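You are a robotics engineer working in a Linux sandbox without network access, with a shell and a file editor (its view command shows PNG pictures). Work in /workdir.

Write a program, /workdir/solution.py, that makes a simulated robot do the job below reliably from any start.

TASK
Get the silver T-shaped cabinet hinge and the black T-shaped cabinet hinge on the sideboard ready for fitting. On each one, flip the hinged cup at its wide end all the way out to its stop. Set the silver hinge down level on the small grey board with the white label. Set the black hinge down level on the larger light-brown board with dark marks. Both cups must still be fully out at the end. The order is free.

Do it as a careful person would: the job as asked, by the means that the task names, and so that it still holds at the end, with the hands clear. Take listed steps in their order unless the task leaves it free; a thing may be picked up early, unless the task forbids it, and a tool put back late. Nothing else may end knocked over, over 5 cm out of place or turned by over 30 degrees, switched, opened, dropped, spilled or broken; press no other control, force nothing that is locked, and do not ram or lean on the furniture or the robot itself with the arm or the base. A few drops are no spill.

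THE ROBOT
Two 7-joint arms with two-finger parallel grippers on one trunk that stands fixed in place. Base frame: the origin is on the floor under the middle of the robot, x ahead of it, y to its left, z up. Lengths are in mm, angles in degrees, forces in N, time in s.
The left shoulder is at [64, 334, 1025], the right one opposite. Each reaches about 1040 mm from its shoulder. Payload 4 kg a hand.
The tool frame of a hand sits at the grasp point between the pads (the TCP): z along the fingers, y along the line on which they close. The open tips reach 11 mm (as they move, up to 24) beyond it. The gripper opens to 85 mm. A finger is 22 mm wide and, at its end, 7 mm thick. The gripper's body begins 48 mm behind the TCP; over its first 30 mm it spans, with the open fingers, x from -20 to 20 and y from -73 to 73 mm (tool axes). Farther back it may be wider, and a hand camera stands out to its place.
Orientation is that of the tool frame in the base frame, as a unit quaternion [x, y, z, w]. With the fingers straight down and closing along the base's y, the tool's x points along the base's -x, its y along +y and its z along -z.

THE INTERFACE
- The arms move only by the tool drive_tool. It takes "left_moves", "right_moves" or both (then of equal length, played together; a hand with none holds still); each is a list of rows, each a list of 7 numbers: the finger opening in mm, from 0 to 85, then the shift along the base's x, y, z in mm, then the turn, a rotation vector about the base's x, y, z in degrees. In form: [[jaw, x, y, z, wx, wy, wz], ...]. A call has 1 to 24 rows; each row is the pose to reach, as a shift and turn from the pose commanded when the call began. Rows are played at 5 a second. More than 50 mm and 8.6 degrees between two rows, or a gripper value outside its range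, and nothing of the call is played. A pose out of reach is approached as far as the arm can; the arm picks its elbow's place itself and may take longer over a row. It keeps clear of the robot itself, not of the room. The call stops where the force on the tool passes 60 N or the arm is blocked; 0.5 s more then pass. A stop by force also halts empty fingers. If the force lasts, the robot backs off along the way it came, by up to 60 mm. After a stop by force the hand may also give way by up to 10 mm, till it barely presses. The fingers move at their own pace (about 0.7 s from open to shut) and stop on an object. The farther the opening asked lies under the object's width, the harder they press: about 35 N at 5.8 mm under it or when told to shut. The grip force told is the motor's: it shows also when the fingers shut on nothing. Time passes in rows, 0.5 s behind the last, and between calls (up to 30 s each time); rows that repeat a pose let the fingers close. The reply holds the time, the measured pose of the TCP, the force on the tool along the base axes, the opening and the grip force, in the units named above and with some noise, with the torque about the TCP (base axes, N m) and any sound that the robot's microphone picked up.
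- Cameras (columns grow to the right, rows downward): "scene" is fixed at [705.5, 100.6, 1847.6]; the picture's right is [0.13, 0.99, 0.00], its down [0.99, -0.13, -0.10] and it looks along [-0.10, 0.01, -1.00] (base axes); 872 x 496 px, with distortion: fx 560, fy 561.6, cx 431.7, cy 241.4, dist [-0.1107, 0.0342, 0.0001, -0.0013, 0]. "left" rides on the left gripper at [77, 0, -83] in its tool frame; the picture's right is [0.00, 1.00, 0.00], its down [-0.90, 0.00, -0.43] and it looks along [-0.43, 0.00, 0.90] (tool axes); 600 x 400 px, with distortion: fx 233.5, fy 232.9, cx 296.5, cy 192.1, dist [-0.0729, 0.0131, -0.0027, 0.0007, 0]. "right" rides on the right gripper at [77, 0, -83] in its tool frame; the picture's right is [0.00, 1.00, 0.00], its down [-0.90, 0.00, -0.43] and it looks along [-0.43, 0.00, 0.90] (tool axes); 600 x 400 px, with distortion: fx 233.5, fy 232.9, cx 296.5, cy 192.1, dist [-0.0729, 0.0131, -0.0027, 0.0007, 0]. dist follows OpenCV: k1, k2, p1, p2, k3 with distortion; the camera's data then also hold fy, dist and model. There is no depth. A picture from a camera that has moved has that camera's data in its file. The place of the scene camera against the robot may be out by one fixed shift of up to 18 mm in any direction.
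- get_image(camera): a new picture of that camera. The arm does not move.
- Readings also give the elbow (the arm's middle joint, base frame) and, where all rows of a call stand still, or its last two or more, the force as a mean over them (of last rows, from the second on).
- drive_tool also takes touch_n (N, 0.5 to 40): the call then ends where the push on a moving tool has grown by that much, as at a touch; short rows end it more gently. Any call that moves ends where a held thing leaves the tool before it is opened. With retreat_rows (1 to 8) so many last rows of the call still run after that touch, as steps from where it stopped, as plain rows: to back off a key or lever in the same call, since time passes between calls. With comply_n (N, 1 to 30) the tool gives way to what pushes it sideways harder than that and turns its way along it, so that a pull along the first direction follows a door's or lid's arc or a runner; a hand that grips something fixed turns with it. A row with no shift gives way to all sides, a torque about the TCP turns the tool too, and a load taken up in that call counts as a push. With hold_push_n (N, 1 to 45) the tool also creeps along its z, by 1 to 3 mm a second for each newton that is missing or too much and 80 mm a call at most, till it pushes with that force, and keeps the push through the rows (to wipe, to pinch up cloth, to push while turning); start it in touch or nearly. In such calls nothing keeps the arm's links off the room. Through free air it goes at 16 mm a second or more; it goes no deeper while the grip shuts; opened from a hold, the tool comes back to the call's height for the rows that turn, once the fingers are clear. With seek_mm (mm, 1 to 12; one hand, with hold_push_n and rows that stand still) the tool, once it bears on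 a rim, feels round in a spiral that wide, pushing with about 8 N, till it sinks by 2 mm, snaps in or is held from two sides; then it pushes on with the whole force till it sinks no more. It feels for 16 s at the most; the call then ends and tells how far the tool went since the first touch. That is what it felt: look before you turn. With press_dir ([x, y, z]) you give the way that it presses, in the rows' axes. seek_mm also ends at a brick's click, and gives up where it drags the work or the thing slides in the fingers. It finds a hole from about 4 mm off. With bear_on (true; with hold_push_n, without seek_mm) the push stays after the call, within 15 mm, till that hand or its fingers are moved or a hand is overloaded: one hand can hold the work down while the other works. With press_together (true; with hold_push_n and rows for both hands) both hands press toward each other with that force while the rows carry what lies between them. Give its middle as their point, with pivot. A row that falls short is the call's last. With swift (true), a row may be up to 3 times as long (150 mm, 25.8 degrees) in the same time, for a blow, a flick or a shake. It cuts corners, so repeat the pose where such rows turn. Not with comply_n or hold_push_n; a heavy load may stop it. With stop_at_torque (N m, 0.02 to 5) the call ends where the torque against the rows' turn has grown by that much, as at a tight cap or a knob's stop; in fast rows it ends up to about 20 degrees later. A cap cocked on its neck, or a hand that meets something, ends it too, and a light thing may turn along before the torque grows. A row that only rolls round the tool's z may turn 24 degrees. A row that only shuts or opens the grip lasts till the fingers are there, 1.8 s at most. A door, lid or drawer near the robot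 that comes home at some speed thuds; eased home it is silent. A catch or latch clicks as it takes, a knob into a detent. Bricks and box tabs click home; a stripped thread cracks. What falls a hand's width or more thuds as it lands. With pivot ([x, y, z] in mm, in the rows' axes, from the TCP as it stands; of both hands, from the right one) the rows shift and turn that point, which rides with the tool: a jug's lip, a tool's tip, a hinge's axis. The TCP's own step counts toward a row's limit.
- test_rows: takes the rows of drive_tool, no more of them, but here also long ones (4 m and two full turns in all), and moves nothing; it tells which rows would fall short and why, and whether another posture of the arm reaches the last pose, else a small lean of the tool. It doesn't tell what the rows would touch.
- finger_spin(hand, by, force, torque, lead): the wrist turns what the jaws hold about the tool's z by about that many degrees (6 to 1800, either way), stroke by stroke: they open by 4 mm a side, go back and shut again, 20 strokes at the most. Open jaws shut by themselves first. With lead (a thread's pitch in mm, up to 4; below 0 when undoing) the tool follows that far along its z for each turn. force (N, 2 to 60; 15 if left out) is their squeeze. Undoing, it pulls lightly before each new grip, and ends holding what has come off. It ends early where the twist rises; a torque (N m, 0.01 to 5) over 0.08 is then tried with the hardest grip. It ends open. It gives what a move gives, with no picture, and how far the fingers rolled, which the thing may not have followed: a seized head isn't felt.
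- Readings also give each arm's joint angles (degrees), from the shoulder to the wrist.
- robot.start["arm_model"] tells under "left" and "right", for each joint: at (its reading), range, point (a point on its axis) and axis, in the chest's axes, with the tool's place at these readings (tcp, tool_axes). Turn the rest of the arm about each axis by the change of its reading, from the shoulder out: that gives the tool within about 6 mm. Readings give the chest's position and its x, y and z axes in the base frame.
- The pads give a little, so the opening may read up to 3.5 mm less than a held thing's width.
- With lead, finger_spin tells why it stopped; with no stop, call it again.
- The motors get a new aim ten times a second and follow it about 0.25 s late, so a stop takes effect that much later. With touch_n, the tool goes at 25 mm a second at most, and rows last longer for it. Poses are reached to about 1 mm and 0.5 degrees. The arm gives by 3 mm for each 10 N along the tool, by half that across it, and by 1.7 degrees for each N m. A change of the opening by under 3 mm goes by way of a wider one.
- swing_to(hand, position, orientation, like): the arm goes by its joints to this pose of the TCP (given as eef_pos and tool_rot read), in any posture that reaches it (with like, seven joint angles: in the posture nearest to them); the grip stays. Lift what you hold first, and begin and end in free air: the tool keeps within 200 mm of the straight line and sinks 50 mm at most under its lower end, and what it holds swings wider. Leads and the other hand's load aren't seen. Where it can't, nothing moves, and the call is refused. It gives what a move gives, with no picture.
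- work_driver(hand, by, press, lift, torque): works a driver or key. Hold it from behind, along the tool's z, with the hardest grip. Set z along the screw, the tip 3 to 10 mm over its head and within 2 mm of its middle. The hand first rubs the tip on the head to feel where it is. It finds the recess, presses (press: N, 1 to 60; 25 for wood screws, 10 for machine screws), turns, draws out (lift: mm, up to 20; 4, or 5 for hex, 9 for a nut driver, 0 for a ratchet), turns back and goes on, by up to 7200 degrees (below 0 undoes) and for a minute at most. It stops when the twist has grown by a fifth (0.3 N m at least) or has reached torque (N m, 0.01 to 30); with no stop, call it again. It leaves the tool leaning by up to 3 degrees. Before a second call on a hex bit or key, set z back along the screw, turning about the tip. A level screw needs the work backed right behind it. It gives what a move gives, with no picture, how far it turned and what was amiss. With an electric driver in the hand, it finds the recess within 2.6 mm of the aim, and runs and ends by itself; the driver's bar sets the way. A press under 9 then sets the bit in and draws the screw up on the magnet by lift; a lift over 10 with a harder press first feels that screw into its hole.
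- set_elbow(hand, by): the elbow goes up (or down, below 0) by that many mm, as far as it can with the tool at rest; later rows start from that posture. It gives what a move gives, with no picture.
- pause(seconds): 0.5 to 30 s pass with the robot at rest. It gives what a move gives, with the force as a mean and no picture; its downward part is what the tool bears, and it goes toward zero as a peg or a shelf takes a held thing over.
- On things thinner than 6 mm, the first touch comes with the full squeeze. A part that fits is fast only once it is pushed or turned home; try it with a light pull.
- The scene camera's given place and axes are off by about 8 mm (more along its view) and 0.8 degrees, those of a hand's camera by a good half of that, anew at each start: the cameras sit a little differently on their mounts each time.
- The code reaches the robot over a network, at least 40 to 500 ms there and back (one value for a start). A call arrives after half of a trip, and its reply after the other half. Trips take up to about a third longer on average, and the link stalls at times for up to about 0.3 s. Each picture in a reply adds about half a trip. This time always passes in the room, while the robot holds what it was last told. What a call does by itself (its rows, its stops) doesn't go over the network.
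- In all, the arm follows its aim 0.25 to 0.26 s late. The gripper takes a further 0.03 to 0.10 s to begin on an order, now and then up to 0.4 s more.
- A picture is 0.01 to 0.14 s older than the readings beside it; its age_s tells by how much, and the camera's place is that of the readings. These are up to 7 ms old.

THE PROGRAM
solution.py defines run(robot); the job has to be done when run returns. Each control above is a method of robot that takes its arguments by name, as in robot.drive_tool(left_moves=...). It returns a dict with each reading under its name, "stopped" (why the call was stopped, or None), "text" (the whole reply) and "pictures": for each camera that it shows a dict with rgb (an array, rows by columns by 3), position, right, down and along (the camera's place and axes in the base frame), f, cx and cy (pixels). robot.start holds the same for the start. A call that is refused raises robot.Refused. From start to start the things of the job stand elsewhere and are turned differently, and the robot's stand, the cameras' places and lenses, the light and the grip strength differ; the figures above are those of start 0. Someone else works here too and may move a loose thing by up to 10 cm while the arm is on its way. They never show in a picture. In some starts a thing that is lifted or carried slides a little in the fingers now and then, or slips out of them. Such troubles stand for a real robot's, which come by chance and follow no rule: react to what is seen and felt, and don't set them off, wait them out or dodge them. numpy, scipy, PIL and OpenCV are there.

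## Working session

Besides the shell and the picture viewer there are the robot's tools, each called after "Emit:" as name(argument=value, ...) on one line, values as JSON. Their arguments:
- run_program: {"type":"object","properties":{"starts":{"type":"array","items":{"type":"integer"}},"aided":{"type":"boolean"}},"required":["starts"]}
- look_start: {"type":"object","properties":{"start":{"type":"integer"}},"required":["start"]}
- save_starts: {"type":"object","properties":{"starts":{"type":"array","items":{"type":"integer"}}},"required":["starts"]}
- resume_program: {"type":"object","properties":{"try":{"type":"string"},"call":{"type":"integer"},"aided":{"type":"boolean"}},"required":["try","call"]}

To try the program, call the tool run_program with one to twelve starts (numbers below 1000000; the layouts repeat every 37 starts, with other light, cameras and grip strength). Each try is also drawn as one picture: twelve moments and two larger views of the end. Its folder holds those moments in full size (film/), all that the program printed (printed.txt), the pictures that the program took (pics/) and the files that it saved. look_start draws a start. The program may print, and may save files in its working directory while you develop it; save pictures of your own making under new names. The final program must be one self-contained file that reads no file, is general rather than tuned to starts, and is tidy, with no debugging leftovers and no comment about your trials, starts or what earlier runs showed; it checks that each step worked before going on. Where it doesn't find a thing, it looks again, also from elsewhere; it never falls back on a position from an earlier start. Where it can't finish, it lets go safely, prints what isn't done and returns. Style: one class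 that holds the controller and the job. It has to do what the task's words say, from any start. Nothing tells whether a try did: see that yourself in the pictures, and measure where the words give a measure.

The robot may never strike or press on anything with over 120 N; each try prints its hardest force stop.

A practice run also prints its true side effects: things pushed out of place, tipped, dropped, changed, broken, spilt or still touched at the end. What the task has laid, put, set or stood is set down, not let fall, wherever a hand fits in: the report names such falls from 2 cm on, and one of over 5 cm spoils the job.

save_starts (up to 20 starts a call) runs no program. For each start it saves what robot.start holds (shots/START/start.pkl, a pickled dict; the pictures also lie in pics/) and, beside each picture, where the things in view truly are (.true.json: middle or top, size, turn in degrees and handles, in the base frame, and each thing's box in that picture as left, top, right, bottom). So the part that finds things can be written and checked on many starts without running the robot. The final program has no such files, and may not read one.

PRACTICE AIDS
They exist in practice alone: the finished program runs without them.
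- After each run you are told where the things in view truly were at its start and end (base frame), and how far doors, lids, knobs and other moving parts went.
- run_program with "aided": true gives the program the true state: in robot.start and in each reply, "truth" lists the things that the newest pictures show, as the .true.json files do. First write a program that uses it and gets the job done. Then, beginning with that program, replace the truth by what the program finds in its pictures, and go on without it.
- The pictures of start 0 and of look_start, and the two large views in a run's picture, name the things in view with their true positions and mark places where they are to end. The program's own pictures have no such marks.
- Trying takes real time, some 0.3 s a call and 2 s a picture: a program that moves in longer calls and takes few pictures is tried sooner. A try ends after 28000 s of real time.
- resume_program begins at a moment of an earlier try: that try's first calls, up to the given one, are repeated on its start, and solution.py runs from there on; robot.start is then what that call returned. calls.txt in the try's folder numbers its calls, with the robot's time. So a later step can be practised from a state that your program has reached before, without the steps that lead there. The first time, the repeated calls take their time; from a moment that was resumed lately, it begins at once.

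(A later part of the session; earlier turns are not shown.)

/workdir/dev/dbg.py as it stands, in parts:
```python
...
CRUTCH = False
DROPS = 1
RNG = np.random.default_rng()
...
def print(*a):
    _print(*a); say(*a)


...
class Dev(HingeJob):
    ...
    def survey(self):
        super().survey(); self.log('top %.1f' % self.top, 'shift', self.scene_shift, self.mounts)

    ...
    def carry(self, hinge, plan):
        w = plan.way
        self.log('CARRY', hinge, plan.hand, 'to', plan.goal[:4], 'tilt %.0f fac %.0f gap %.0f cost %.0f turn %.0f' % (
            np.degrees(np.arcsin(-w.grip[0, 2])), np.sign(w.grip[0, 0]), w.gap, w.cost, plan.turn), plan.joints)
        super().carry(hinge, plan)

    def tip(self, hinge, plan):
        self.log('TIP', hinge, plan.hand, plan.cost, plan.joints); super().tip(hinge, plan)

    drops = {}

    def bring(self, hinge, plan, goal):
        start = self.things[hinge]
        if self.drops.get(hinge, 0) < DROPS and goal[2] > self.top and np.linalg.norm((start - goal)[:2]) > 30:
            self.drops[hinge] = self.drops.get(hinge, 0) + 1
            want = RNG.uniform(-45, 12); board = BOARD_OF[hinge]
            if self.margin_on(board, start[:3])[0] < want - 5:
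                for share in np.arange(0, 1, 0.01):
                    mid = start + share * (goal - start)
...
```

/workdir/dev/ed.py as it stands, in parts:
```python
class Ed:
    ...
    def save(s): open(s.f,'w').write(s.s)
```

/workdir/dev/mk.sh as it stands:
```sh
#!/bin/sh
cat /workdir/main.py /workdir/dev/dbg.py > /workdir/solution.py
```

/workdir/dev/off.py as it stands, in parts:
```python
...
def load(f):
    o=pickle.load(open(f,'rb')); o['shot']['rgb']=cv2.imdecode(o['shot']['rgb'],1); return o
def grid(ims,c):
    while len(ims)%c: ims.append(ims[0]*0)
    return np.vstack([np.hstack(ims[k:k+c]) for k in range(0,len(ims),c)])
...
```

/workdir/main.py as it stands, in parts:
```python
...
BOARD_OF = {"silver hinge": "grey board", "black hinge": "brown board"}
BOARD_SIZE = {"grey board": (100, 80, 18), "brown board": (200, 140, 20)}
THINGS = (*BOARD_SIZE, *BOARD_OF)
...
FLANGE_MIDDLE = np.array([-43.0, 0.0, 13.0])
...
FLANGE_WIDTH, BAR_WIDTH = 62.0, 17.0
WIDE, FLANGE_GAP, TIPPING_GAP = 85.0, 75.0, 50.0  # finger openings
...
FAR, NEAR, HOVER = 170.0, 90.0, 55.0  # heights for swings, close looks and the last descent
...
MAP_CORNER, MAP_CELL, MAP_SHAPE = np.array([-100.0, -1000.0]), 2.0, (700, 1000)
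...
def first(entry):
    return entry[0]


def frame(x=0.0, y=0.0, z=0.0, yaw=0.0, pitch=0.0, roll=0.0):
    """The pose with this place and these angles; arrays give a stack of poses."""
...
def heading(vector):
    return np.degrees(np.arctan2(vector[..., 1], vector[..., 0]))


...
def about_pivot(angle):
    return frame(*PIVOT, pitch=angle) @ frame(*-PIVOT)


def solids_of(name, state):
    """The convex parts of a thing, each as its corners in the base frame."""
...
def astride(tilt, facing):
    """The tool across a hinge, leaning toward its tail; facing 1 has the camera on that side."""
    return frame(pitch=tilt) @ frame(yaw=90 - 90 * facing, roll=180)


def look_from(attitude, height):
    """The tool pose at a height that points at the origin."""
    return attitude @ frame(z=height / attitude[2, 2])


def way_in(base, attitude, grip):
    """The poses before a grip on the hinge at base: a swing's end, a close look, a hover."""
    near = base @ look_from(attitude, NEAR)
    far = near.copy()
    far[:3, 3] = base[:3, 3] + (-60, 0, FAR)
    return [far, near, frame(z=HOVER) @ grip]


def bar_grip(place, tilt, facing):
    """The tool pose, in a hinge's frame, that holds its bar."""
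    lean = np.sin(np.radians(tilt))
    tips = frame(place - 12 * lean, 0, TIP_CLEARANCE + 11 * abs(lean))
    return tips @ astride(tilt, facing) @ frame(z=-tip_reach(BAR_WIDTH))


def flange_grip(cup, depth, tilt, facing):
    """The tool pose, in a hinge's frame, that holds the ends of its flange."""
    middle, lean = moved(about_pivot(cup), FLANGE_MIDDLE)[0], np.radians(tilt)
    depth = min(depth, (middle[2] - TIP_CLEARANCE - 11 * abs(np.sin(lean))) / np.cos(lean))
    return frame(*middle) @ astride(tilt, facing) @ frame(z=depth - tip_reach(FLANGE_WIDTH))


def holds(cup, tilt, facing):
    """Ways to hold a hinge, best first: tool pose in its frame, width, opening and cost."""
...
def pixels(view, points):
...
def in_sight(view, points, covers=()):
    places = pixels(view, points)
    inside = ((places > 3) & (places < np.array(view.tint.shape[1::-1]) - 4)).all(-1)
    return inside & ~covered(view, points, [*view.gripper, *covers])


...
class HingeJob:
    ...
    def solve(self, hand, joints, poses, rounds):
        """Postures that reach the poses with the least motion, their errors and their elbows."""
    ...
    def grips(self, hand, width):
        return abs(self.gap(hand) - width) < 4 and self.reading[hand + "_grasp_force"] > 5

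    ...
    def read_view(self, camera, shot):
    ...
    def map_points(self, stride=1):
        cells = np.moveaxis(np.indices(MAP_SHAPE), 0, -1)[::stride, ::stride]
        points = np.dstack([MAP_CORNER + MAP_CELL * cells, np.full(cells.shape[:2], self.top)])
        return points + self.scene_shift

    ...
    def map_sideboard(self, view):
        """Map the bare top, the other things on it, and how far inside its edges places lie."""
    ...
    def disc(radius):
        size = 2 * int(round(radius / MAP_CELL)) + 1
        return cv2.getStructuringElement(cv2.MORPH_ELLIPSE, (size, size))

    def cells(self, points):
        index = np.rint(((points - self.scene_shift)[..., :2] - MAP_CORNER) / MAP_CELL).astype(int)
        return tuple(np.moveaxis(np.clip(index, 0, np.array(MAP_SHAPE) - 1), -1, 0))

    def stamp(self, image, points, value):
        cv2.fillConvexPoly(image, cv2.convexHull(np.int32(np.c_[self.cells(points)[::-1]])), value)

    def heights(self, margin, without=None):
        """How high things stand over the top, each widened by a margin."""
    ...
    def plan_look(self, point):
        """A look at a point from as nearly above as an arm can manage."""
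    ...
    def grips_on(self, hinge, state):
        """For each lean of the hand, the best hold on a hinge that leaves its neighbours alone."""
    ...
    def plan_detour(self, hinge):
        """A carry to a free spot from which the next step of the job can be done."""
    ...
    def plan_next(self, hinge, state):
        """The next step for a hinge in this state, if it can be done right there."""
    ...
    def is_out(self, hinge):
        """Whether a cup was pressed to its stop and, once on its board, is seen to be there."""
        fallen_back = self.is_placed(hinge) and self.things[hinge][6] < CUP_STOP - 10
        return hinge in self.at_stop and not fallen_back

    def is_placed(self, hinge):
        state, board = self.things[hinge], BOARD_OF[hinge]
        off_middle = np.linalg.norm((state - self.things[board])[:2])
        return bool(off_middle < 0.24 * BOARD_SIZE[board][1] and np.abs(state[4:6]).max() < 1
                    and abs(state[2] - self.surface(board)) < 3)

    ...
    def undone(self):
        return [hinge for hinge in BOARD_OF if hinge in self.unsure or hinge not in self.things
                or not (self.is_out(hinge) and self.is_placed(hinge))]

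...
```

```bash
cd /workdir && cat > /tmp/e1.py <<'E'
import sys; sys.path.insert(0,'/workdir')
from dev.ed import Ed
e=Ed()
e.rep("self.solve(hand, joints, poses, 4)","self.solve(hand, joints, poses, 7)")
e.rep("        for _ in range(8):\n            for spot in tried:","        for aside in (0, 0, 60, -60, 0, 90, -90, 0):\n            for spot in tried:")
e.rep("heading(shoulders[taker] - spot) + turn, abs(turn) / 3)","heading(shoulders[taker] - spot) + aside + turn, abs(turn) / 3)")
e.cut("        _, labels, stats, _ = cv2.connectedComponentsWithStats(","        top = np.zeros(MAP_SHAPE",'''        wide, narrow = (cv2.morphologyEx(wood, cv2.MORPH_OPEN, self.disc(r)) for r in (24, 4))
        if not wide.any():
            raise RuntimeError("the sideboard is not in view")
        labels = cv2.connectedComponents(narrow)[1] * wide
        self.bare = labels == 1 + np.bincount(labels.ravel())[1:].argmax()
''')
e.rep("self.off_top = (self.inland < -30) & in_sight(view, points)","self.off_top = (self.inland < -45) & in_sight(view, points)")
e.rep("outside = self.off_top[","outside = 0.3 * self.off_top[")
e.save()
E
python3 /tmp/e1.py; cat dev/t8.py dev/t14.py; cat > dev/t21.py <<'E'
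from dev.off import *
import glob
ims=[]
fs=sorted(glob.glob('runs/01[0-3]_*/shot01.pkl')+glob.glob('runs/009_*/shot01.pkl'))
for f in fs:
    j=job(0); o=load(f); v=j.read_view('scene',o['shot']); j.map_sideboard(v)
    im=o['shot']['rgb'][...,::-1].copy(); P=j.map_points()
    for m,c in ((np.abs(j.inland)<3,(0,0,255)),):
        for p in pixels(v,P[m]).astype(int): cv2.circle(im,tuple(p),2,c,-1)
    cv2.putText(im,f[5:-11],(10,40),0,1.3,(0,255,255),3); ims.append(cv2.resize(im,None,fx=.33,fy=.33,interpolation=cv2.INTER_AREA))
    print(f[9:-11],[int(j.inland[j.cells(t[:3])]) for t in o['truth'].values()],end='; ')
cv2.imwrite('v.png',grid(ims,5))
E
OMP_NUM_THREADS=1 python3 -m dev.t21
```

```text
from dev.off import *
import sys
def setup(i):
    j=job(i); T=truth(i)
    v=j.read_view('scene',j.robot.start['pictures']['scene']); j.map_sideboard(v)
    j.things={n:j.fit(n,v,j.search(n,v,T[n],40,[T[n][3]])[1],(9,9,0,9,0,0,0))[0] for n in THINGS}
    known = np.zeros(MAP_SHAPE, np.uint8)
    for name, state in j.things.items(): j.stamp(known, np.vstack(solids_of(name, state)), 1)
    j.clutter[cv2.dilate(known, j.disc(16)) > 0] = 0
    j.clutter = cv2.morphologyEx(j.clutter, cv2.MORPH_OPEN, j.disc(4))
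    j.scene_shift[:2]=np.median([T[n]-j.things[n] for n in THINGS],0)[:2]
    j.things=dict(T)
    return j
if __name__=='__main__':
  for i in [int(a) for a in sys.argv[1:]] or range(20):
    j=setup(i); print('start',i)
    for n in THINGS:
        t0=time.time(); p=j.plan_look(j.things[n][:3])
        if p is None: print('  look',n,'NONE')
    for h in BOARD_OF:
        for k in range(6):
            if j.is_out(h) and j.is_placed(h): break
            t0=time.time(); st=j.things[h]
            p=j.plan_next(h,st); kind='next'
            if p is None: p=j.plan_detour(h); kind='detour'
            if p is None: print('  ',h,'NO PLAN',st); break
            if hasattr(p,'goal'):
                tilt=np.degrees(np.arcsin(-p.way.grip[0,2]))
                print('  ',h,kind,'carry',p.hand,st[[0,1,3]],'->',p.goal[:4],'gap',p.way.gap,'tilt %.0f'%tilt,'fac %.0f'%np.sign(p.way.grip[0,0]),'cost %.0f'%p.cost,p.joints.round(),'%.1fs'%(time.time()-t0)); j.things[h]=p.goal
            else:
                print('  ',h,kind,'flip',p.hand,st[[0,1,3]],p.tilt,p.facing,p.joints.round(),'%.1fs'%(time.time()-t0)); st[6]=100; j.at_stop.add(h)
from dev.off import *
import glob
for f in sorted(glob.glob('runs/0*/shot01.pkl')):
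    j,v,o=replay(f); j.things={}; top=j.map_points()[j.inland>0]; lo,hi=top.min(0),top.max(0); out=[]
    for n in THINGS:
        r=j.locate(n,v,np.array([*(lo+hi)/2,0,0,0,0]),(hi-lo)[:2]/2+30)
        if r is None: out.append('NONE'); continue
        j.things[n]=r; out.append('%.2f %2.0f'%(j.match(n,v,r)[0],np.linalg.norm((r-o['truth'][n])[:2])))
    print(f[5:16],out)
start1 [210, 156, 66, 70]; start2 [202, 174, 46, 254]; start3 [242, 152, 78, 206]; start4 [76, 244, 32, 58]; start10 [198, 55, 166, 256]; start11 [239, 142, 44, 98]; start12 [282, 164, 124, 30]; start5 [146, 152, 38, 26]; start6 [124, 248, 194, 276]; start7 [56, 278, 84, 172]; start8 [262, 160, 144, 204]; start9 [152, 216, 108, 252]; start13 [236, 188, 114, 274]; start14 [96, 208, 88, 205]; start15 [128, 222, 34, 80]; start16 [134, 238, 106, 244]; start17 [162, 284, 198, 200]; start18 [202, 162, 57, 274]; start13 [236, 188, 114, 274]; start14 [96, 208, 88, 205]; start15 [128, 222, 34, 80]; start16 [134, 238, 106, 244]; start19 [86, 236, 62, 136]; start38 [208, 162, 68, 70]; start39 [182, 171, 42, 236]; start40 [242, 148, 54, 206]; start41 [66, 221, 13, 50]; start42 [150, 134, 42, 40]; start43 [124, 141, 190, 246]; start44 [28, 276, 66, 152]; start45 [260, 170, 164, 220]; start46 [146, 208, 96, 246]; start47 [201, 58, 169, 259]; start55 [159, 172, 23, 268]; 
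```

View /workdir/v.png

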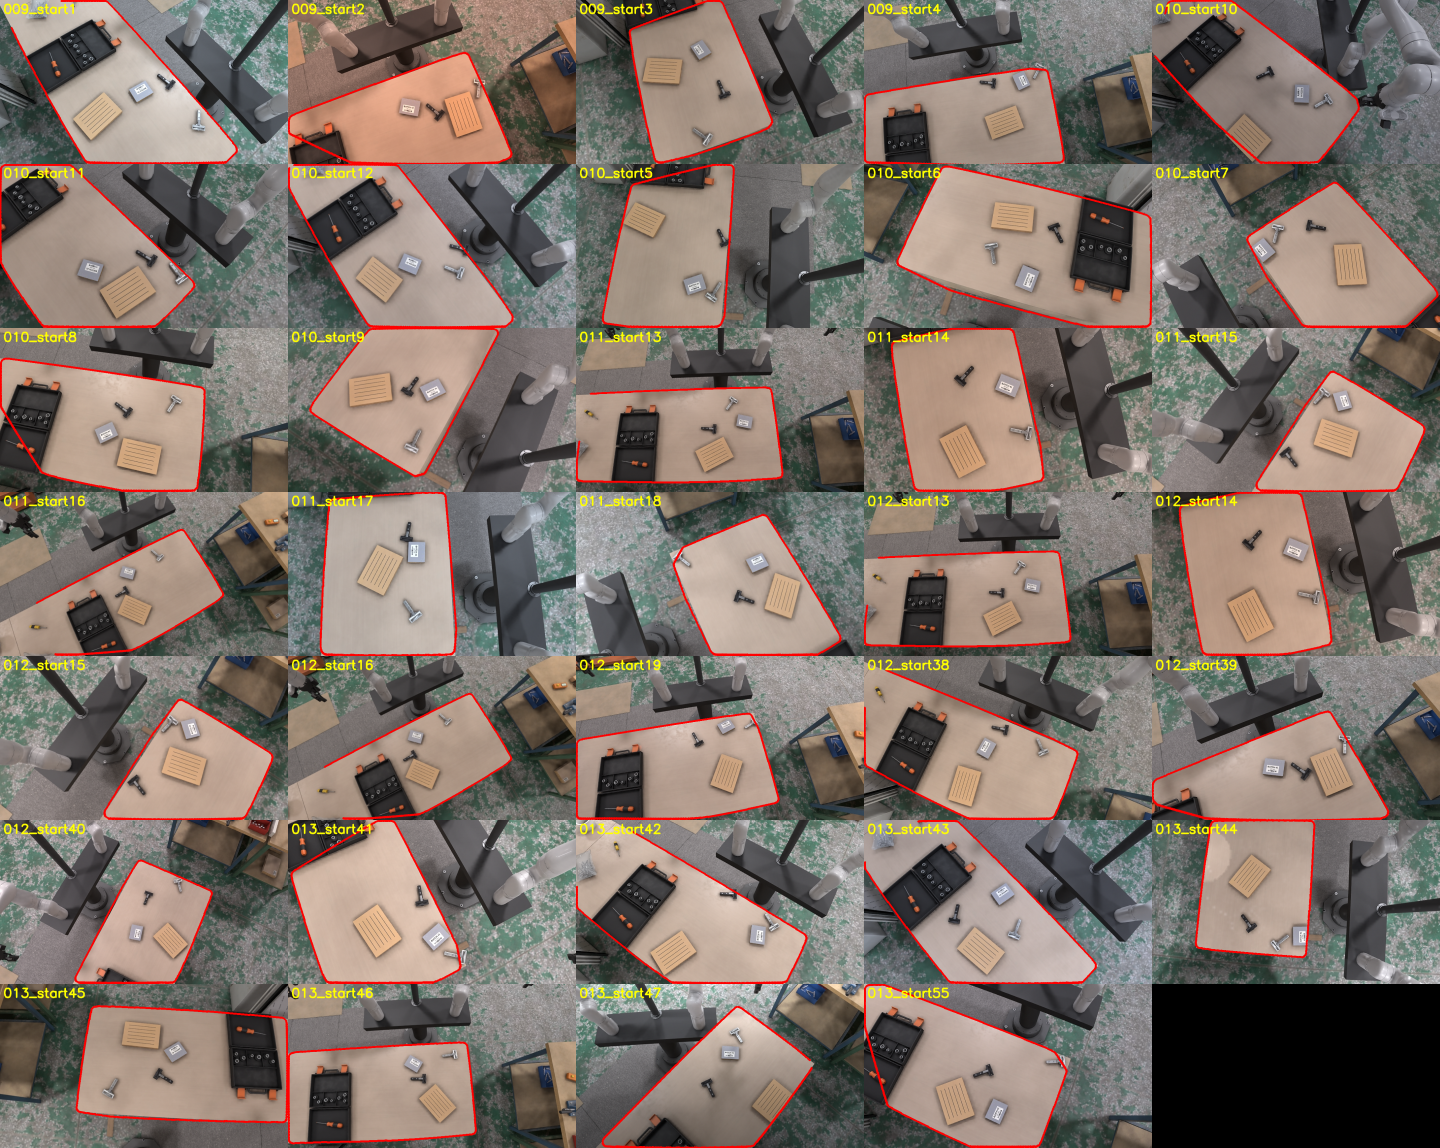

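```bash
cd /workdir && cat > dev/t22.py <<'E'
from dev.off import *
import glob,multiprocessing as mp
cv2.setNumThreads(1)
FS=sorted(glob.glob('runs/01[0-3]_*/shot01.pkl')+glob.glob('runs/009_*/shot01.pkl'))
def setup(f):
    import os
    d=os.path.dirname(f); i=int(d.split('start')[1])%37
    j=job(i); j.map_sideboard(j.read_view('scene',load(f)['shot'])); j.things=dict(load(d+'/shot02.pkl')['things'])
    known = np.zeros(MAP_SHAPE, np.uint8)
    for name, state in j.things.items(): j.stamp(known, np.vstack(solids_of(name, state)), 1)
    j.clutter[cv2.dilate(known, j.disc(16)) > 0] = 0
    j.clutter = cv2.morphologyEx(j.clutter, cv2.MORPH_OPEN, j.disc(4)); j.things={}
    return j
def layout(seed):
    rng=np.random.default_rng(seed); j=setup(FS[seed%len(FS)]); S=np.array([c.shoulder for c in j.chains.values()])
    for n in ('brown board','grey board','silver hinge','black hinge'):
        h=j.heights(12)
        while True:
            s=np.array([rng.uniform(200,1000),rng.uniform(-420,800),920,rng.uniform(-180,180),0,0,0])
            d=np.linalg.norm((S-s[:3])[:,:2],axis=1).min(); P=np.vstack(solids_of(n,s))
            m=np.zeros(MAP_SHAPE,np.uint8); j.stamp(m,P,1)
            if 270<d<(915 if n in BOARD_SIZE else 830) and j.inland[j.cells(P)].min()>-3 and not (h[m>0]>0).any(): break
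        j.things[n]=s
    return j
def f(seed):
    j=layout(seed); out=[]; t0=time.time(); bad=[]
    T={k:v.copy() for k,v in j.things.items()}
    for n in THINGS:
        if j.plan_look(j.things[n][:3]) is None: bad.append('look '+n)
    for h in list(BOARD_OF)*2:
        for k in range(6):
            if j.is_out(h) and j.is_placed(h): break
            st=j.things[h]; p=j.plan_next(h,st); kind='C'
            if p is None: p=j.plan_detour(h); kind='D'
            if p is None: out.append('X'); break
            if hasattr(p,'goal'): j.things[h]=p.goal
            else: st[6]=100; j.at_stop.add(h); kind='F'
            out.append(kind)
        out.append(' ')
    if j.undone() or bad: return f"{seed} {''.join(out)} {bad} "+' '.join(f"{n[:3]}{j.things[n][[0,1,3]].round()}" for n in THINGS)
    return ''.join(out).strip()
if __name__=='__main__':
    from collections import Counter
    with mp.Pool(2) as p: R=p.map(f,range(int(sys.argv[1]),int(sys.argv[2])) if len(sys.argv)==3 else [int(a) for a in sys.argv[1:]],chunksize=1)
    print(Counter(w for r in R if len(r)<30 for w in r.split()))
    for r in R:
        if len(r)>=30: print(r)
E
time OMP_NUM_THREADS=1 OPENBLAS_NUM_THREADS=1 timeout 570 python3 -m dev.t22 0 100
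```

```text
Counter({'FC': 101, 'DFC': 75, 'FDC': 2})
12 DFC X  X  [] gre[563. 151. 154.] bro[ 736. -280.  143.] sil[563. 151. 154.] bla[783. 312.  76.]
20 X DFC X   [] gre[819.  41. -87.] bro[ 618.   79. -154.] sil[816. 295.  86.] bla[618.  79.  66.]
45 X FC X   [] gre[849. 202. 101.] bro[659. 225.  95.] sil[ 822. -207.   76.] bla[632. 216.  35.]
46 X FC X   [] gre[711. 164.   0.] bro[512. -22. -89.] sil[ 745. -352.   84.] bla[512. -22.  -9.]
51 X DFC X   [] gre[650.  -1.  20.] bro[ 684. -138. -160.] sil[801.  36. -90.] bla[ 684. -138. -120.]
57 FC X  X  [] gre[ 472.   60. -124.] bro[747. 151. 123.] sil[ 472.   60. -124.] bla[ 716. -333.  -90.]
66 X FC X   [] gre[ 713.  264. -147.] bro[310. 473. -97.] sil[788. 648. 132.] bla[310. 473. -57.]
83 X FC X   [] gre[677. 178.  23.] bro[910.  76. -46.] sil[764. 235. -94.] bla[910.  76.  34.]
93 X DFC X   [] gre[ 947. -365. -110.] bro[ 948. -131. -111.] sil[802. 208.  94.] bla[ 948. -131.  189.]
95 X DFC X   [] gre[742.  48. -30.] bro[584. 254.  10.] sil[ 878. -357.   73.] bla[ 584.  254. -210.]
99 X DFC X   [] gre[448.  57. -83.] bro[605. 269.   4.] sil[ 820. -371.  -72.] bla[605. 269. 164.]
real	6m24.395s
user	12m14.979s
sys	0m11.177s
```

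```bash
cd /workdir && cat > /tmp/e1.py <<'E'
import sys; sys.path.insert(0,'/workdir')
from dev.ed import Ed
e=Ed()
e.cut("def holds(cup, tilt, facing):","def flange_strokes",'''def holds_astride(cup, tilt, facing):
    """Ways to hold a hinge, best first: tool pose in its frame, width, opening and cost."""
    for lift, gap, place in product((0, 5), (42, 28), (13, 24, 34, 2)):
        cost = 42 - gap + abs(place - 13) / 3 + 6 * lift
        yield frame(z=lift) @ bar_grip(place, tilt, facing), BAR_WIDTH, gap, cost
    for depth in (10, 4):
        yield flange_grip(cup, depth, tilt, facing), FLANGE_WIDTH, FLANGE_GAP, 45 - depth


def holds_from_side(cup, tilt, facing):
    """The same with the hand leaning to a side: a wing of a shut cup, or the top of an open one."""
    if cup < 15 and tilt:
        wing = frame(FLANGE_MIDDLE[0], yaw=90) @ bar_grip(25 * np.sign(tilt), tilt, facing)
        yield wing, WING_WIDTH, 50, 45
    elif cup > 75:
        top = about_pivot(cup) @ frame(-34, 0, 7, pitch=-90) @ frame(yaw=90)
        yield top @ bar_grip(0, tilt, facing), CUP_DEPTH, 42, 45


''')
e.rep("FLANGE_WIDTH, BAR_WIDTH = 62.0, 17.0","FLANGE_WIDTH, WING_WIDTH, BAR_WIDTH, CUP_DEPTH = 62.0, 24.0, 17.0, 13.0")
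e.rep('''        for tilt, facing in product((0, 15, -15, 30, -30, 42, -42, 52, -52), (1, -1)):
            for grip''','''        for holds, tilt, facing in product((holds_astride, holds_from_side), TILTS, (1, -1)):
            for grip''')
e.rep("product((0, 20, -20, 40, -40, 52, -52), (1, -1))","product(TILTS, (1, -1))")
e.rep("TIP_CLEARANCE = 3.0\n","TIP_CLEARANCE = 3.0\nTILTS = (0, 15, -15, 30, -30, 42, -42, 52, -52)\n")
e.rep('''                    grips.append(SimpleNamespace(grip=grip, width=width, gap=gap, cost=cost,
                                                 attitude=astride(tilt, facing)))
''','''                    grips.append(SimpleNamespace(grip=grip, width=width, gap=gap, cost=cost))
''')
e.rep("way_in(base, way.attitude, pose)","way_in(base, way.grip, pose)")
e.rep("way_in(end, way.attitude, end @ way.grip)","way_in(end, way.grip, end @ way.grip)")
e.rep("look_from(way.attitude, NEAR)","look_from(way.grip, NEAR)")
e.rep('''    """The tool pose at a height that points at the origin."""
    return attitude @ frame(z=height / attitude[2, 2])
''','''    """The tool pose at a height that is turned like another and points at the origin."""
    return frame(*-attitude[:3, 3]) @ attitude @ frame(z=height / attitude[2, 2])
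''')
e.rep("        if not delivered:\n","        if not delivered or way.width != BAR_WIDTH:\n")
e.rep("# hinges that fell or were fumbled since","# hinges that fell or were held by the cup since")
e.save()
E
python3 /tmp/e1.py; time OMP_NUM_THREADS=1 OPENBLAS_NUM_THREADS=1 timeout 570 python3 -m dev.t22 12 20 45 46 51 57 66 83 93 95 99
```

```text
Counter({'DFC': 16, 'FC': 4})
46 X FC X   [] gre[711. 164.   0.] bro[512. -22. -89.] sil[ 745. -352.   84.] bla[512. -22.  -9.]
real	0m59.172s
user	1m49.729s
sys	0m1.608s
```

```bash
cd /workdir && cat > dev/t23.py <<'E'
from dev.t22 import *
ims=[]
for s in sys.argv[1:]:
    j=layout(int(s))
    h=j.heights(0); im=np.dstack([(j.inland>0)*120,(j.inland>0)*80,np.clip(h*5,0,255)]).astype(np.uint8)
    for c in j.chains.values(): cv2.circle(im,tuple(int(a) for a in j.cells(c.shoulder)[::-1]),8,(255,255,255),-1)
    ims.append(im[50:600,200:900])
    for n in BOARD_OF: print(s,n,[(g.width,round(g.cost)) for g in j.grips_on(n,j.things[n])])
cv2.imwrite('v.png',grid(ims,min(len(ims),2)))
E
OMP_NUM_THREADS=1 python3 -m dev.t23 46; python3 - <<'E'
s=open('/workdir/dev/t22.py').read()
s=s.replace("        j.things[n]=s\n","        j.things[n]=s\n        if seed>=1000 and n in BOARD_OF: s[6]=100; j.at_stop.add(n)\n")
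open('/workdir/dev/t22.py','w').write(s)
E
time OMP_NUM_THREADS=1 OPENBLAS_NUM_THREADS=1 timeout 570 python3 -m dev.t22 1000 1070
```

```text
46 silver hinge [(17.0, 0), (17.0, 0), (17.0, 9), (17.0, 4), (17.0, 4), (17.0, 9), (62.0, 42), (17.0, 8), (17.0, 10), (17.0, 20)]
46 black hinge [(17.0, 0), (17.0, 0), (17.0, 9), (17.0, 4), (17.0, 4), (17.0, 9), (17.0, 8), (17.0, 8), (62.0, 46), (17.0, 10), (62.0, 48), (17.0, 13), (24.0, 54), (24.0, 49), (24.0, 49), (24.0, 54), (24.0, 52), (24.0, 52), (24.0, 56), (24.0, 56), (24.0, 58), (24.0, 58)]
Counter({'C': 136, 'DC': 2})
1029 C X  X  [] gre[ 781. -268.   75.] bro[ 630. -131.  116.] sil[ 781. -268. -105.] bla[ 861. -203.  158.]
real	3m20.969s
user	6m10.038s
sys	0m6.756s
```

View /workdir/v.png

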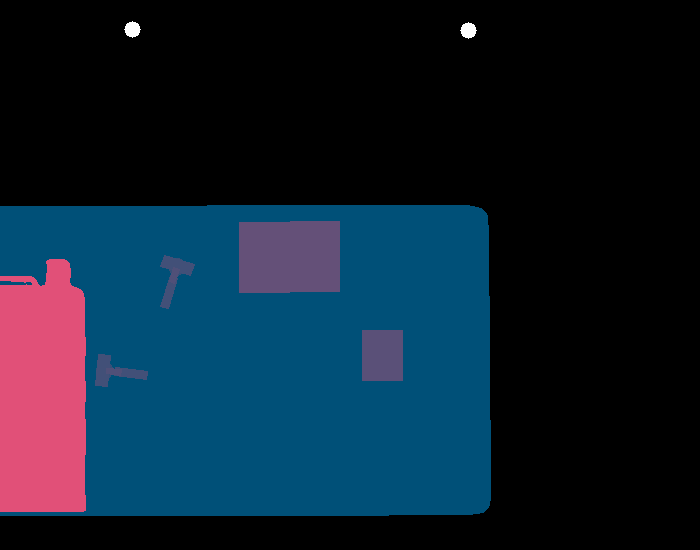

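```bash
cd /workdir && cat > /tmp/e1.py <<'E'
import sys; sys.path.insert(0,'/workdir')
from dev.ed import Ed
e=Ed('/workdir/dev/dbg.py')
e.rep("DROPS = 1","DROPS = 0\nSIDE = True")
e.rep('''    drops = {}
''','''    carried = set()

    def grips_on(self, hinge, state):
        g = super().grips_on(hinge, state)
        if not SIDE: return g
        s = [w for w in g if w.width in (WING_WIDTH, CUP_DEPTH)]
        for w in s: w.cost = RNG.uniform(0, 60)
        return s or g

    def plan_flip(self, hinge, state):
        if SIDE and hinge not in self.carried and np.allclose(state[:2], self.first.get(hinge, state)[:2], atol=5): return None
        return super().plan_flip(hinge, state)

    drops = {}
''')
e.rep("super().survey(); ","super().survey(); self.first = dict(self.things); ")
e.rep("        w = plan.way\n","        w = plan.way; self.carried.add(hinge)\n")
e.rep("'tilt %.0f fac %.0f gap %.0f cost %.0f turn %.0f' % (\n            np.degrees(np.arcsin(-w.grip[0, 2])), np.sign(w.grip[0, 0]), w.gap,","'tilt %.0f w %.0f gap %.0f cost %.0f turn %.0f' % (\n            np.degrees(np.arccos(-w.grip[2, 2])), w.width, w.gap,")
e.save()
E
python3 /tmp/e1.py; sh dev/mk.sh
```

```text
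(no output)
```

Emit:
run_program(starts=[47,50,54,40], aided=true)

```text
start 47: the program ran to its end; ended at 347 s after 176 calls; force stops 0; side effects: none; picture: runs/014_start47/film.png
truly, at the start (base frame, mm): cup hinge cup middle [232.0, 564.0, 927.0], turned to -0.0 degrees (shut 0.0, open 100.0); cup hinge middle [280.0, 587.0, 927.0], turned 25.0 degrees; board coupon middle [372.0, 524.0, 929.0], turned 83.0 degrees; cup hinge cup middle [543.0, 381.0, 927.0], turned to -0.0 degrees (shut 0.0, open 100.0); cup hinge middle [592.0, 401.0, 927.0], turned 23.0 degrees; rough beech front middle [664.0, 736.0, 930.0], turned -45.0 degrees; left case latch middle [731.0, 99.0, 934.0], turned to 100.0 degrees (shut 0.0, open 100.0)
truly, at the end (base frame, mm): cup hinge cup middle [378.0, 555.0, 962.0], turned to 100.0 degrees (shut 0.0, open 100.0); cup hinge middle [373.0, 506.0, 945.0], turned -97.0 degrees; board coupon middle [372.0, 524.0, 929.0], turned 83.0 degrees; cup hinge cup middle [674.0, 771.0, 964.0], turned to 99.4 degrees (shut 0.0, open 100.0); cup hinge middle [661.0, 723.0, 947.0], turned -104.0 degrees; rough beech front middle [664.0, 736.0, 930.0], turned -45.0 degrees
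truly, parts that move: cup hinge cup turns from 0 (shut) to 100 (open) degrees: -0 at the start, -0 to -0 on the way, -0 at the end; cup hinge cup turns from 0 (shut) to 100 (open) degrees: -0 at the start, -0 to -0 on the way, -0 at the end; left case latch turns from 0 (shut) to 100 (open) degrees: 100 at the start, 100 to 100 on the way, 100 at the end; cup hinge cup turns from 0 (shut) to 100 (open) degrees: 0.4 at the start, 0.4 to 0.4 on the way, 0.4 at the end; cup hinge cup turns from 0 (shut) to 100 (open) degrees: 0.3 at the start, 0.3 to 0.3 on the way, 0.3 at the end; cup hinge cup turns from 0 (shut) to 100 (open) degrees: 0.3 at the start, 0.3 to 0.3 on the way, 0.3 at the end; cup hinge cup turns from 0 (shut) to 100 (open) degrees: 0.2 at the start, 0.2 to 0.2 on the way, 0.2 at the end; cup hinge cup turns from 0 (shut) to 100 (open) degrees: 0.2 at the start, 0.2 to 0.2 on the way, 0.2 at the end

start 50: the program ran to its end; ended at 374 s after 168 calls; force stops 0; side effects: none; picture: runs/014_start50/film.png
truly, at the start (base frame, mm): cup hinge cup middle [490.0, 68.0, 927.0], turned to -0.0 degrees (shut 0.0, open 100.0); cup hinge middle [532.0, 35.0, 927.0], turned -38.0 degrees; board coupon middle [644.0, 132.0, 929.0], turned 76.0 degrees; cup hinge cup middle [686.0, -71.0, 927.0], turned to -0.0 degrees (shut 0.0, open 100.0); cup hinge middle [681.0, -124.0, 927.0], turned -95.0 degrees; rough beech front middle [845.0, -73.0, 930.0], turned 115.0 degrees
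truly, at the end (base frame, mm): cup hinge cup middle [652.0, 165.0, 962.0], turned to 100.0 degrees (shut 0.0, open 100.0); cup hinge middle [640.0, 117.0, 945.0], turned -103.0 degrees; board coupon middle [644.0, 132.0, 929.0], turned 76.0 degrees; cup hinge cup middle [831.0, -40.0, 964.0], turned to 99.9 degrees (shut 0.0, open 100.0); cup hinge middle [852.0, -85.0, 947.0], turned -65.0 degrees; rough beech front middle [845.0, -73.0, 930.0], turned 115.0 degrees
truly, parts that move: cup hinge cup turns from 0 (shut) to 100 (open) degrees: -0 at the start, -0 to 73.6 on the way, 73.6 at the end; cup hinge cup turns from 0 (shut) to 100 (open) degrees: -0 at the start, -0 to -0 on the way, -0 at the end; left case latch turns from 0 (shut) to 100 (open) degrees: 100 at the start, 100 to 100 on the way, 100 at the end; cup hinge cup turns from 0 (shut) to 100 (open) degrees: 2.7 at the start, 2.7 to 2.7 on the way, 2.7 at the end; cup hinge cup turns from 0 (shut) to 100 (open) degrees: 0.2 at the start, 0.2 to 73.6 on the way, 73.6 at the end; cup hinge cup turns from 0 (shut) to 100 (open) degrees: 0.2 at the start, 0.2 to 0.2 on the way, 0.2 at the end; cup hinge cup turns from 0 (shut) to 100 (open) degrees: 37 at the start, 37 to 37 on the way, 37 at the end; cup hinge cup turns from 0 (shut) to 100 (open) degrees: 37.2 at the start, 37.2 to 37.2 on the way, 37.2 at the end

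start 54: the program ran to its end; ended at 336 s after 163 calls; force stops 0; side effects: none; picture: runs/014_start54/film.png
truly, at the start (base frame, mm): cup hinge cup middle [623.0, 112.0, 927.0], turned to -0.0 degrees (shut 0.0, open 100.0); cup hinge middle [652.0, 68.0, 927.0], turned -56.0 degrees; board coupon middle [607.0, -186.0, 929.0], turned 87.0 degrees; cup hinge cup middle [654.0, -259.0, 927.0], turned to -0.0 degrees (shut 0.0, open 100.0); cup hinge middle [644.0, -311.0, 927.0], turned -101.0 degrees; rough beech front middle [779.0, -107.0, 930.0], turned -118.0 degrees; left case latch middle [587.0, -547.0, 934.0], turned to 100.0 degrees (shut 0.0, open 100.0)
truly, at the end (base frame, mm): cup hinge cup middle [609.0, -150.0, 962.0], turned to 100.0 degrees (shut 0.0, open 100.0); cup hinge middle [606.0, -199.0, 945.0], turned -94.0 degrees; board coupon middle [607.0, -186.0, 929.0], turned 87.0 degrees; cup hinge cup middle [797.0, -76.0, 964.0], turned to 100.0 degrees (shut 0.0, open 100.0); cup hinge middle [774.0, -119.0, 947.0], turned -118.0 degrees; rough beech front middle [779.0, -107.0, 930.0], turned -118.0 degrees
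truly, parts that move: cup hinge cup turns from 0 (shut) to 100 (open) degrees: -0 at the start, -0 to -0 on the way, -0 at the end; cup hinge cup turns from 0 (shut) to 100 (open) degrees: -0 at the start, -0 to -0 on the way, -0 at the end; left case latch turns from 0 (shut) to 100 (open) degrees: 100 at the start, 100 to 100 on the way, 100 at the end; cup hinge cup turns from 0 (shut) to 100 (open) degrees: -0 at the start, -0 to -0 on the way, -0 at the end; cup hinge cup turns from 0 (shut) to 100 (open) degrees: -0 at the start, -0 to -0 on the way, -0 at the end; cup hinge cup turns from 0 (shut) to 100 (open) degrees: -0 at the start, -0 to -0 on the way, -0 at the end; cup hinge cup turns from 0 (shut) to 100 (open) degrees: 0.2 at the start, 0.2 to 0.2 on the way, 0.2 at the end; cup hinge cup turns from 0 (shut) to 100 (open) degrees: 36.4 at the start, 36.4 to 36.4 on the way, 36.4 at the end

start 40: the program ran to its end; ended at 357 s after 179 calls; force stops 0; side effects: none; picture: runs/014_start40/film.png
truly, at the start (base frame, mm): cup hinge cup middle [788.0, 263.0, 927.0], turned to -0.0 degrees (shut 0.0, open 100.0); cup hinge middle [820.0, 221.0, 927.0], turned -52.0 degrees; board coupon middle [678.0, -210.0, 929.0], turned 105.0 degrees; cup hinge cup middle [636.0, 79.0, 927.0], turned to -0.0 degrees (shut 0.0, open 100.0); cup hinge middle [640.0, 26.0, 927.0], turned -86.0 degrees; rough beech front middle [912.0, -155.0, 930.0], turned -22.0 degrees
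truly, at the end (base frame, mm): cup hinge cup middle [695.0, -180.0, 962.0], turned to 100.0 degrees (shut 0.0, open 100.0); cup hinge middle [674.0, -224.0, 945.0], turned -115.0 degrees; board coupon middle [678.0, -210.0, 929.0], turned 105.0 degrees; cup hinge cup middle [906.0, -120.0, 964.0], turned to 100.0 degrees (shut 0.0, open 100.0); cup hinge middle [914.0, -169.0, 947.0], turned -81.0 degrees; rough beech front middle [912.0, -155.0, 930.0], turned -22.0 degrees
truly, parts that move: cup hinge cup turns from 0 (shut) to 100 (open) degrees: -0 at the start, -0 to -0 on the way, -0 at the end; cup hinge cup turns from 0 (shut) to 100 (open) degrees: -0 at the start, -0 to -0 on the way, 0 at the end; left case latch turns from 0 (shut) to 100 (open) degrees: 100 at the start, 100 to 100 on the way, 100 at the end; cup hinge cup turns from 0 (shut) to 100 (open) degrees: -0 at the start, -0 to -0 on the way, -0 at the end; cup hinge cup turns from 0 (shut) to 100 (open) degrees: 0.1 at the start, 0.1 to 0.1 on the way, 0.1 at the end; cup hinge cup turns from 0 (shut) to 100 (open) degrees: 0.1 at the start, 0.1 to 73.7 on the way, 73.7 at the end; cup hinge cup turns from 0 (shut) to 100 (open) degrees: 37.1 at the start, 37.1 to 37.1 on the way, 37.1 at the end; cup hinge cup turns from 0 (shut) to 100 (open) degrees: 37.2 at the start, 37.2 to 37.2 on the way, 37.2 at the end
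```

```bash
cd /workdir; for d in runs/014_*; do echo == $d; grep -v "board:\|^.*shot[1-6] " $d/log.txt | grep -A3 -e CARRY -e 'set down' -e '!!' -e '????' | grep -v '^--' | cut -c14-150 | sed 's/\[ *-\?[0-9.]* *-\?[0-9.]* *-\?[0-9.]* *-\?[0-9.]* *-\?[0-9.]* *-\?[0-9.]* *-\?[0-9.]*\]$//' | head -24; done
```

```text
== runs/014_start40
CARRY silver hinge left to [ 543.2  -61.9  919.6 -150.4] tilt 30 w 24 gap 50 cost 1 turn -98 
    grasp True 23.8 42.0 off [-0.8  0.2 -0.4] None
ve_tool t=90.1 stopped in row 16 (left hand): the held thing left the tool; the comma 
  shot7 silver hinge: [ 687.1   97.2  919.6 -101.6    0. ] 0.42 v0.5 wide 0.90 v1.0  err [-0.2 -1.5 -1.4] -0.6 cup -0
FLIP silver hinge left -40 1 
  shot8 silver hinge: [ 688.7   97.1  919.6 -101.     0. ] 0.97 v1.0   err [-0.3  0.2 -1.4] -0.0 cup -0
CARRY silver hinge right to [ 676.5 -210.2  937.6 -115.3] tilt 53 w 13 gap 42 cost 35 turn -15 [ 64.9  35.4  21.2  73.1  40.7  45.9 -88. 
  shot12 silver hinge: [ 685.5   91.9  919.6 -100.8  100. ] 0.86 v1.0   err [ 0.2 -2.  -0.4] 0.2 cup 0
    grasp True 13.3 42.3 off [-1.5  0.8  0.5] None
    set down: off [0.4 0.9 0.3] [-0.8, 0.4, 0.1] 12.8 stopped in row 12
  shot14 silver hinge: [ 677.  -209.1  937.6 -115.7  100. ] 0.87 v1.0   err [ 0.  -2.7 -0.4] -0.7 cup 0
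FLIP silver hinge right 10 -1 
  shot15 silver hinge: [ 679.5 -210.8  937.6 -114.9  100. ] 0.92 v1.0   err [ 0.5  0.2 -0.4] 0.1 cup 0
 CARRY black hinge left to [ 543.2   58.1  919.6 -140.7] tilt 30 w 24 gap 50 cost 17 turn -55 
   shot17 black hinge: [638.4  38.6 919.6 -85.6   0. ] 0.98 v1.0   err [ 0.3 -0.7 -0.4] 0.4 cup 0
     grasp True 24.0 42.7 off [-0.7  0.8 -0.5] None
     set down: off [-0.3  0.1 -0.3] [0.0, 0.4, 0.5] 24.0 stopped in row 13
   shot18 black hinge: [ 543.6   57.9  919.6 -140.9    0. ] 1.00 v1.0   err [-0.  -0.9 -1.4] 0.1 cup -0
 FLIP black hinge left -10 1 
   shot19 black hinge: [ 544.7   57.8  919.6 -140.6    0. ] 1.00 v1.0   err [-0.8 -0.1 -1.4] 0.4 cup -0
 CARRY black hinge right to [ 909.9 -155.3  939.6  -82.1] tilt 43 w 13 gap 42 cost 22 turn 59 [  69.4   40.5   14.    55.3   33.4   92.  
   shot21 black hinge: [ 541.8   57.9  919.6 -141.3  100. ] 0.99 v1.0   err [ 0.6 -1.4 -0.4] -0.3 cup 0
     grasp True 12.9 42.5 off [-0.5  0.1 -0.7] None
     set down: off [-0.7 -0.  -0.4] [-0.5, -0.2, 1.8] 12.9 stopped in row 15
== runs/014_start47
CARRY silver hinge left to [ 368.1  751.9  920.  -126.6] tilt 15 w 24 gap 50 cost 17 turn -152 [-41.9  -7.5   2.4 107.2  15.   75.9 -74.6
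    grasp True 24.4 27.2 off [-0.4  0.5 -0.1] None
    set down: off [ 0.5  0.4 -0.2] [-0.5, -0.3, 0.5] 24.4 stopped in row 13
  shot7 silver hinge: [ 369.8  752.1  920.  -125.7    0. ] 0.80 v1.0 wide 0.80 v1.0  err [ 0.  -0.7 -1. ] -0.7 cup -0
FLIP silver hinge left 0 -1 
  shot8 silver hinge: [ 369.6  751.1  920.  -125.     0. ] 1.00 v1.0   err [ 1.  -0.4 -1. ] 0.0 cup -0
CARRY silver hinge left to [371.9 524.1 938.  -96.6] tilt 17 w 13 gap 42 cost 15 turn -52 
  shot12 silver hinge: [429.3 760.7 920.  -44.6 100. ] 0.95 v1.0   err [-0.7  0.   0. ] 0.4 cup 0
    grasp True 13.1 26.9 off [-1.6 -0.7  0.7] None
    set down: off [-0.4  1.2  0. ] [-0.1, 0.7, 0.9] 12.7 stopped in row 11
  shot14 silver hinge: [374.6 521.9 938.  -95.9 100. ] 0.81 v1.0 wide 0.84 v1.0  err [-0.  0.  0.] 1.1 cup 0
FLIP silver hinge left -20 1 
  shot15 silver hinge: [375.1 522.  938.  -96.  100. ] 0.94 v1.0   err [-0.1  0.5  0. ] 1.0 cup 0
 CARRY black hinge left to [568.1 411.9 920.  188.6] tilt 30 w 24 gap 50 cost 23 turn 165 [-34.4  20.4  -9.8  81.3 -26.9  80.9  97. ]
   shot17 black hinge: [581.1 396.7 920.   23.4   0. ] 0.96 v1.0   err [1.3 0.3 0. ] 0.4 cup 0
     grasp True 23.9 27.1 off [-0.2 -0.5  0.8] None
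     set down: off [0.5 1.1 1. ] [0.0, 0.4, 0.1] 23.9 stopped in row 12
   shot18 black hinge: [ 567.8  411.7  920.  -171.5    0. ] 0.98 v1.0   err [ 1.1 -0.1  0. ] 0.5 cup 0
 FLIP black hinge left -10 -1 
   shot19 black hinge: [ 568.4  412.5  920.  -171.5    0. ] 0.98 v1.0   err [ 0.4 -0.7  0. ] 0.5 cup 0
 CARRY black hinge left to [ 664.   735.6  940.  -104.9] tilt 53 w 13 gap 42 cost 1 turn 66 
   shot21 black hinge: [ 565.2  413.5  920.  -170.8  100. ] 1.00 v1.0   err [-0.5 -0.4  0. ] 0.2 cup 0
     grasp True 12.9 27.3 off [-1.1 -0.4  0.3] None
     set down: off [-0.5 -0.1  0. ] [-0.3, -0.1, 0.6] 12.9 stopped in row 14
== runs/014_start50
CARRY silver hinge left to [ 502.8   30.4  920.5 -214.6] tilt 15 w 24 gap 50 cost 16 turn -177 [ 47.3  25.8   4.7  66.8  12.9  89.1 -96.1
  shot7 silver hinge: [522.9  43.3 920.5 -36.9   0. ] 0.78 v1.0 wide 0.78 v1.0  err [0.7 1.  0.5] 1.1 cup 0
    grasp True 24.1 40.9 off [0.5 1.4 1.9] None
ve_tool t=119.6 stopped in row 13 (left hand): the held thing left the tool; the comma 
  shot8 silver hinge: [514.3  34.8 920.5 -58.4   0. ] 0.37 v1.0 wide 0.82 v1.0  err [ 0.3 -0.2 -0.5] 0.6 cup -0
FLIP silver hinge left -30 1 
  shot9 silver hinge: [514.2  34.9 920.5 -58.7   0. ] 0.98 v1.0   err [ 0.2 -0.2 -0.5] 0.3 cup -0
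CARRY silver hinge left to [ 644.2  131.8  938.5 -103.7] tilt 43 w 13 gap 42 cost 21 turn -47 
  shot11 silver hinge: [515.6  36.1 920.5 -57.5 100. ] 0.93 v1.0   err [-0.3 -0.2  0.5] -0.5 cup 0
    grasp True 13.1 40.8 off [0.1 0.3 0.3] None
    set down: off [ 0.5 -1.9  0.3] [0.7, 1.0, 0.5] 13.1 stopped in row 14
  shot13 silver hinge: [ 645.7  130.9  938.5 -100.4  100. ] 0.80 v1.0 wide 0.82 v1.0  err [-0.4  0.7  0.5] 2.6 cup 0
FLIP silver hinge left -40 1 
  shot14 silver hinge: [ 644.7  131.4  938.5 -103.   100. ] 0.85 v1.0 wide 0.84 v1.0  err [-0.6 -0.4  0.5] -0.0 cup 0
CARRY black hinge right to [ 562.8 -189.6  920.5 -163.8] tilt 15 w 24 gap 50 cost 3 turn -69 
   shot16 black hinge: [ 681.2 -111.4  920.5  -95.5    0. ] 0.96 v1.0   err [ 0.4 -0.9  0.5] -0.5 cup 0
     grasp True 24.0 41.0 off [-0.8 -1.2  0.8] None
     set down: off [0.1 1.1 0.5] [-0.9, 1.0, 1.0] 24.0 stopped in row 12
   shot17 black hinge: [ 563.3 -190.   920.5 -163.4    0. ] 0.96 v1.0   err [-0.2 -1.1 -0.5] -0.4 cup -1
 FLIP black hinge right 0 -1 
   shot18 black hinge: [ 563.  -191.4  920.5 -162.9    0. ] 1.00 v1.0   err [ 0.5  0.1 -0.5] 0.1 cup -1
 CARRY black hinge right to [844.5 -73.5 940.5 -65. ] tilt 43 w 13 gap 42 cost 17 turn 98 [  51.5   24.8   13.2   81.9   35.9   85.8 -121
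   shot20 black hinge: [ 561.5 -190.   920.5 -162.4  100. ] 1.00 v1.0   err [ 0.5 -1.2  0.5] -0.4 cup 0
     grasp True 12.8 40.7 off [0.5 0.3 0.4] None
== runs/014_start54
CARRY silver hinge left to [ 550.2   41.7  920.7 -142.8] tilt 30 w 24 gap 50 cost 2 turn -88 
    grasp True 24.0 29.9 off [-0.8  0.3  1.8] None
    set down: off [ 0.5 -0.5  2.1] [-1.0, 0.1, 0.8] 24.0 stopped in row 11
  shot7 silver hinge: [ 551.1   41.4  920.7 -143.6    0. ] 0.90 v1.0   err [ 0.5  0.2 -0.3] -0.6 cup -0
FLIP silver hinge left 0 -1 
  shot8 silver hinge: [ 550.8   41.1  920.7 -143.2    0. ] 0.97 v1.0   err [ 0.9  0.2 -0.3] -0.2 cup -0
CARRY silver hinge right to [ 606.9 -185.2  938.7  -93.1] tilt 8 w 13 gap 42 cost 21 turn 49 [ 23.5  33.8 -36.1  58.   21.3  86.   74. ]
  shot10 silver hinge: [ 547.4   38.7  920.7 -142.3  100. ] 0.90 v1.0   err [ 0.2 -1.   0.7] -0.3 cup 0
    grasp True 12.6 30.2 off [ 1.5  1.4 -0.7] None
    set down: off [ 0.7  0.5 -1. ] [0.1, 0.3, 0.4] 12.6 stopped in row 13
  shot12 silver hinge: [ 606.6 -187.3  938.7  -93.1  100. ] 0.89 v1.0   err [ 0.3 -1.1  0.7] -0.1 cup 0
FLIP silver hinge right 0 -1 
  shot13 silver hinge: [ 607.7 -186.7  938.7  -92.8   98.5] 0.84 v1.0 wide 0.84 v1.0  err [-0.3  0.1  0.7] 0.2 cup -1
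CARRY black hinge right to [ 570.2 -358.3  920.7 -182.8] tilt 0 w 17 gap 42 cost 0 turn -82 [ 3.6 30.5  0.4 57.2 -0.2 92.3 76. ]
   shot15 black hinge: [ 645.9 -297.4  920.7 -101.     0. ] 0.93 v1.0   err [-0.7 -0.7  0.7] 0.0 cup 0
     grasp True 17.1 29.6 off [ 0.7 -0.5 -0.9] None
     set down: off [ 0.7  0.1 -0.9] [-0.5, 0.2, -0.3] 17.1 stopped in row 13
   shot16 black hinge: [ 569.7 -357.9  920.7  177.7    0. ] 0.92 v1.0   err [-0.6 -0.5  0.7] -0.3 cup 0
 FLIP black hinge right -10 -1 
   shot17 black hinge: [ 569.5 -358.2  920.7  177.5    0. ] 1.00 v1.0   err [-0.5 -0.2  0.7] -0.5 cup 0
 CARRY black hinge right to [ 779.  -106.1  940.7  242.3] tilt 53 w 13 gap 42 cost 18 turn 68 [  36.7   28.1   15.8   84.6   41.3   90.1 
   shot19 black hinge: [ 565.3 -355.8  920.7  174.5  100. ] 0.99 v1.0   err [-1.3 -0.4  0.7] -0.5 cup 0
     grasp True 12.7 29.7 off [-0.3  0.6  2. ] None
     set down: off [-1.4  1.5  1.8] [0.1, 0.4, 0.3] 12.7 stopped in row 13
```

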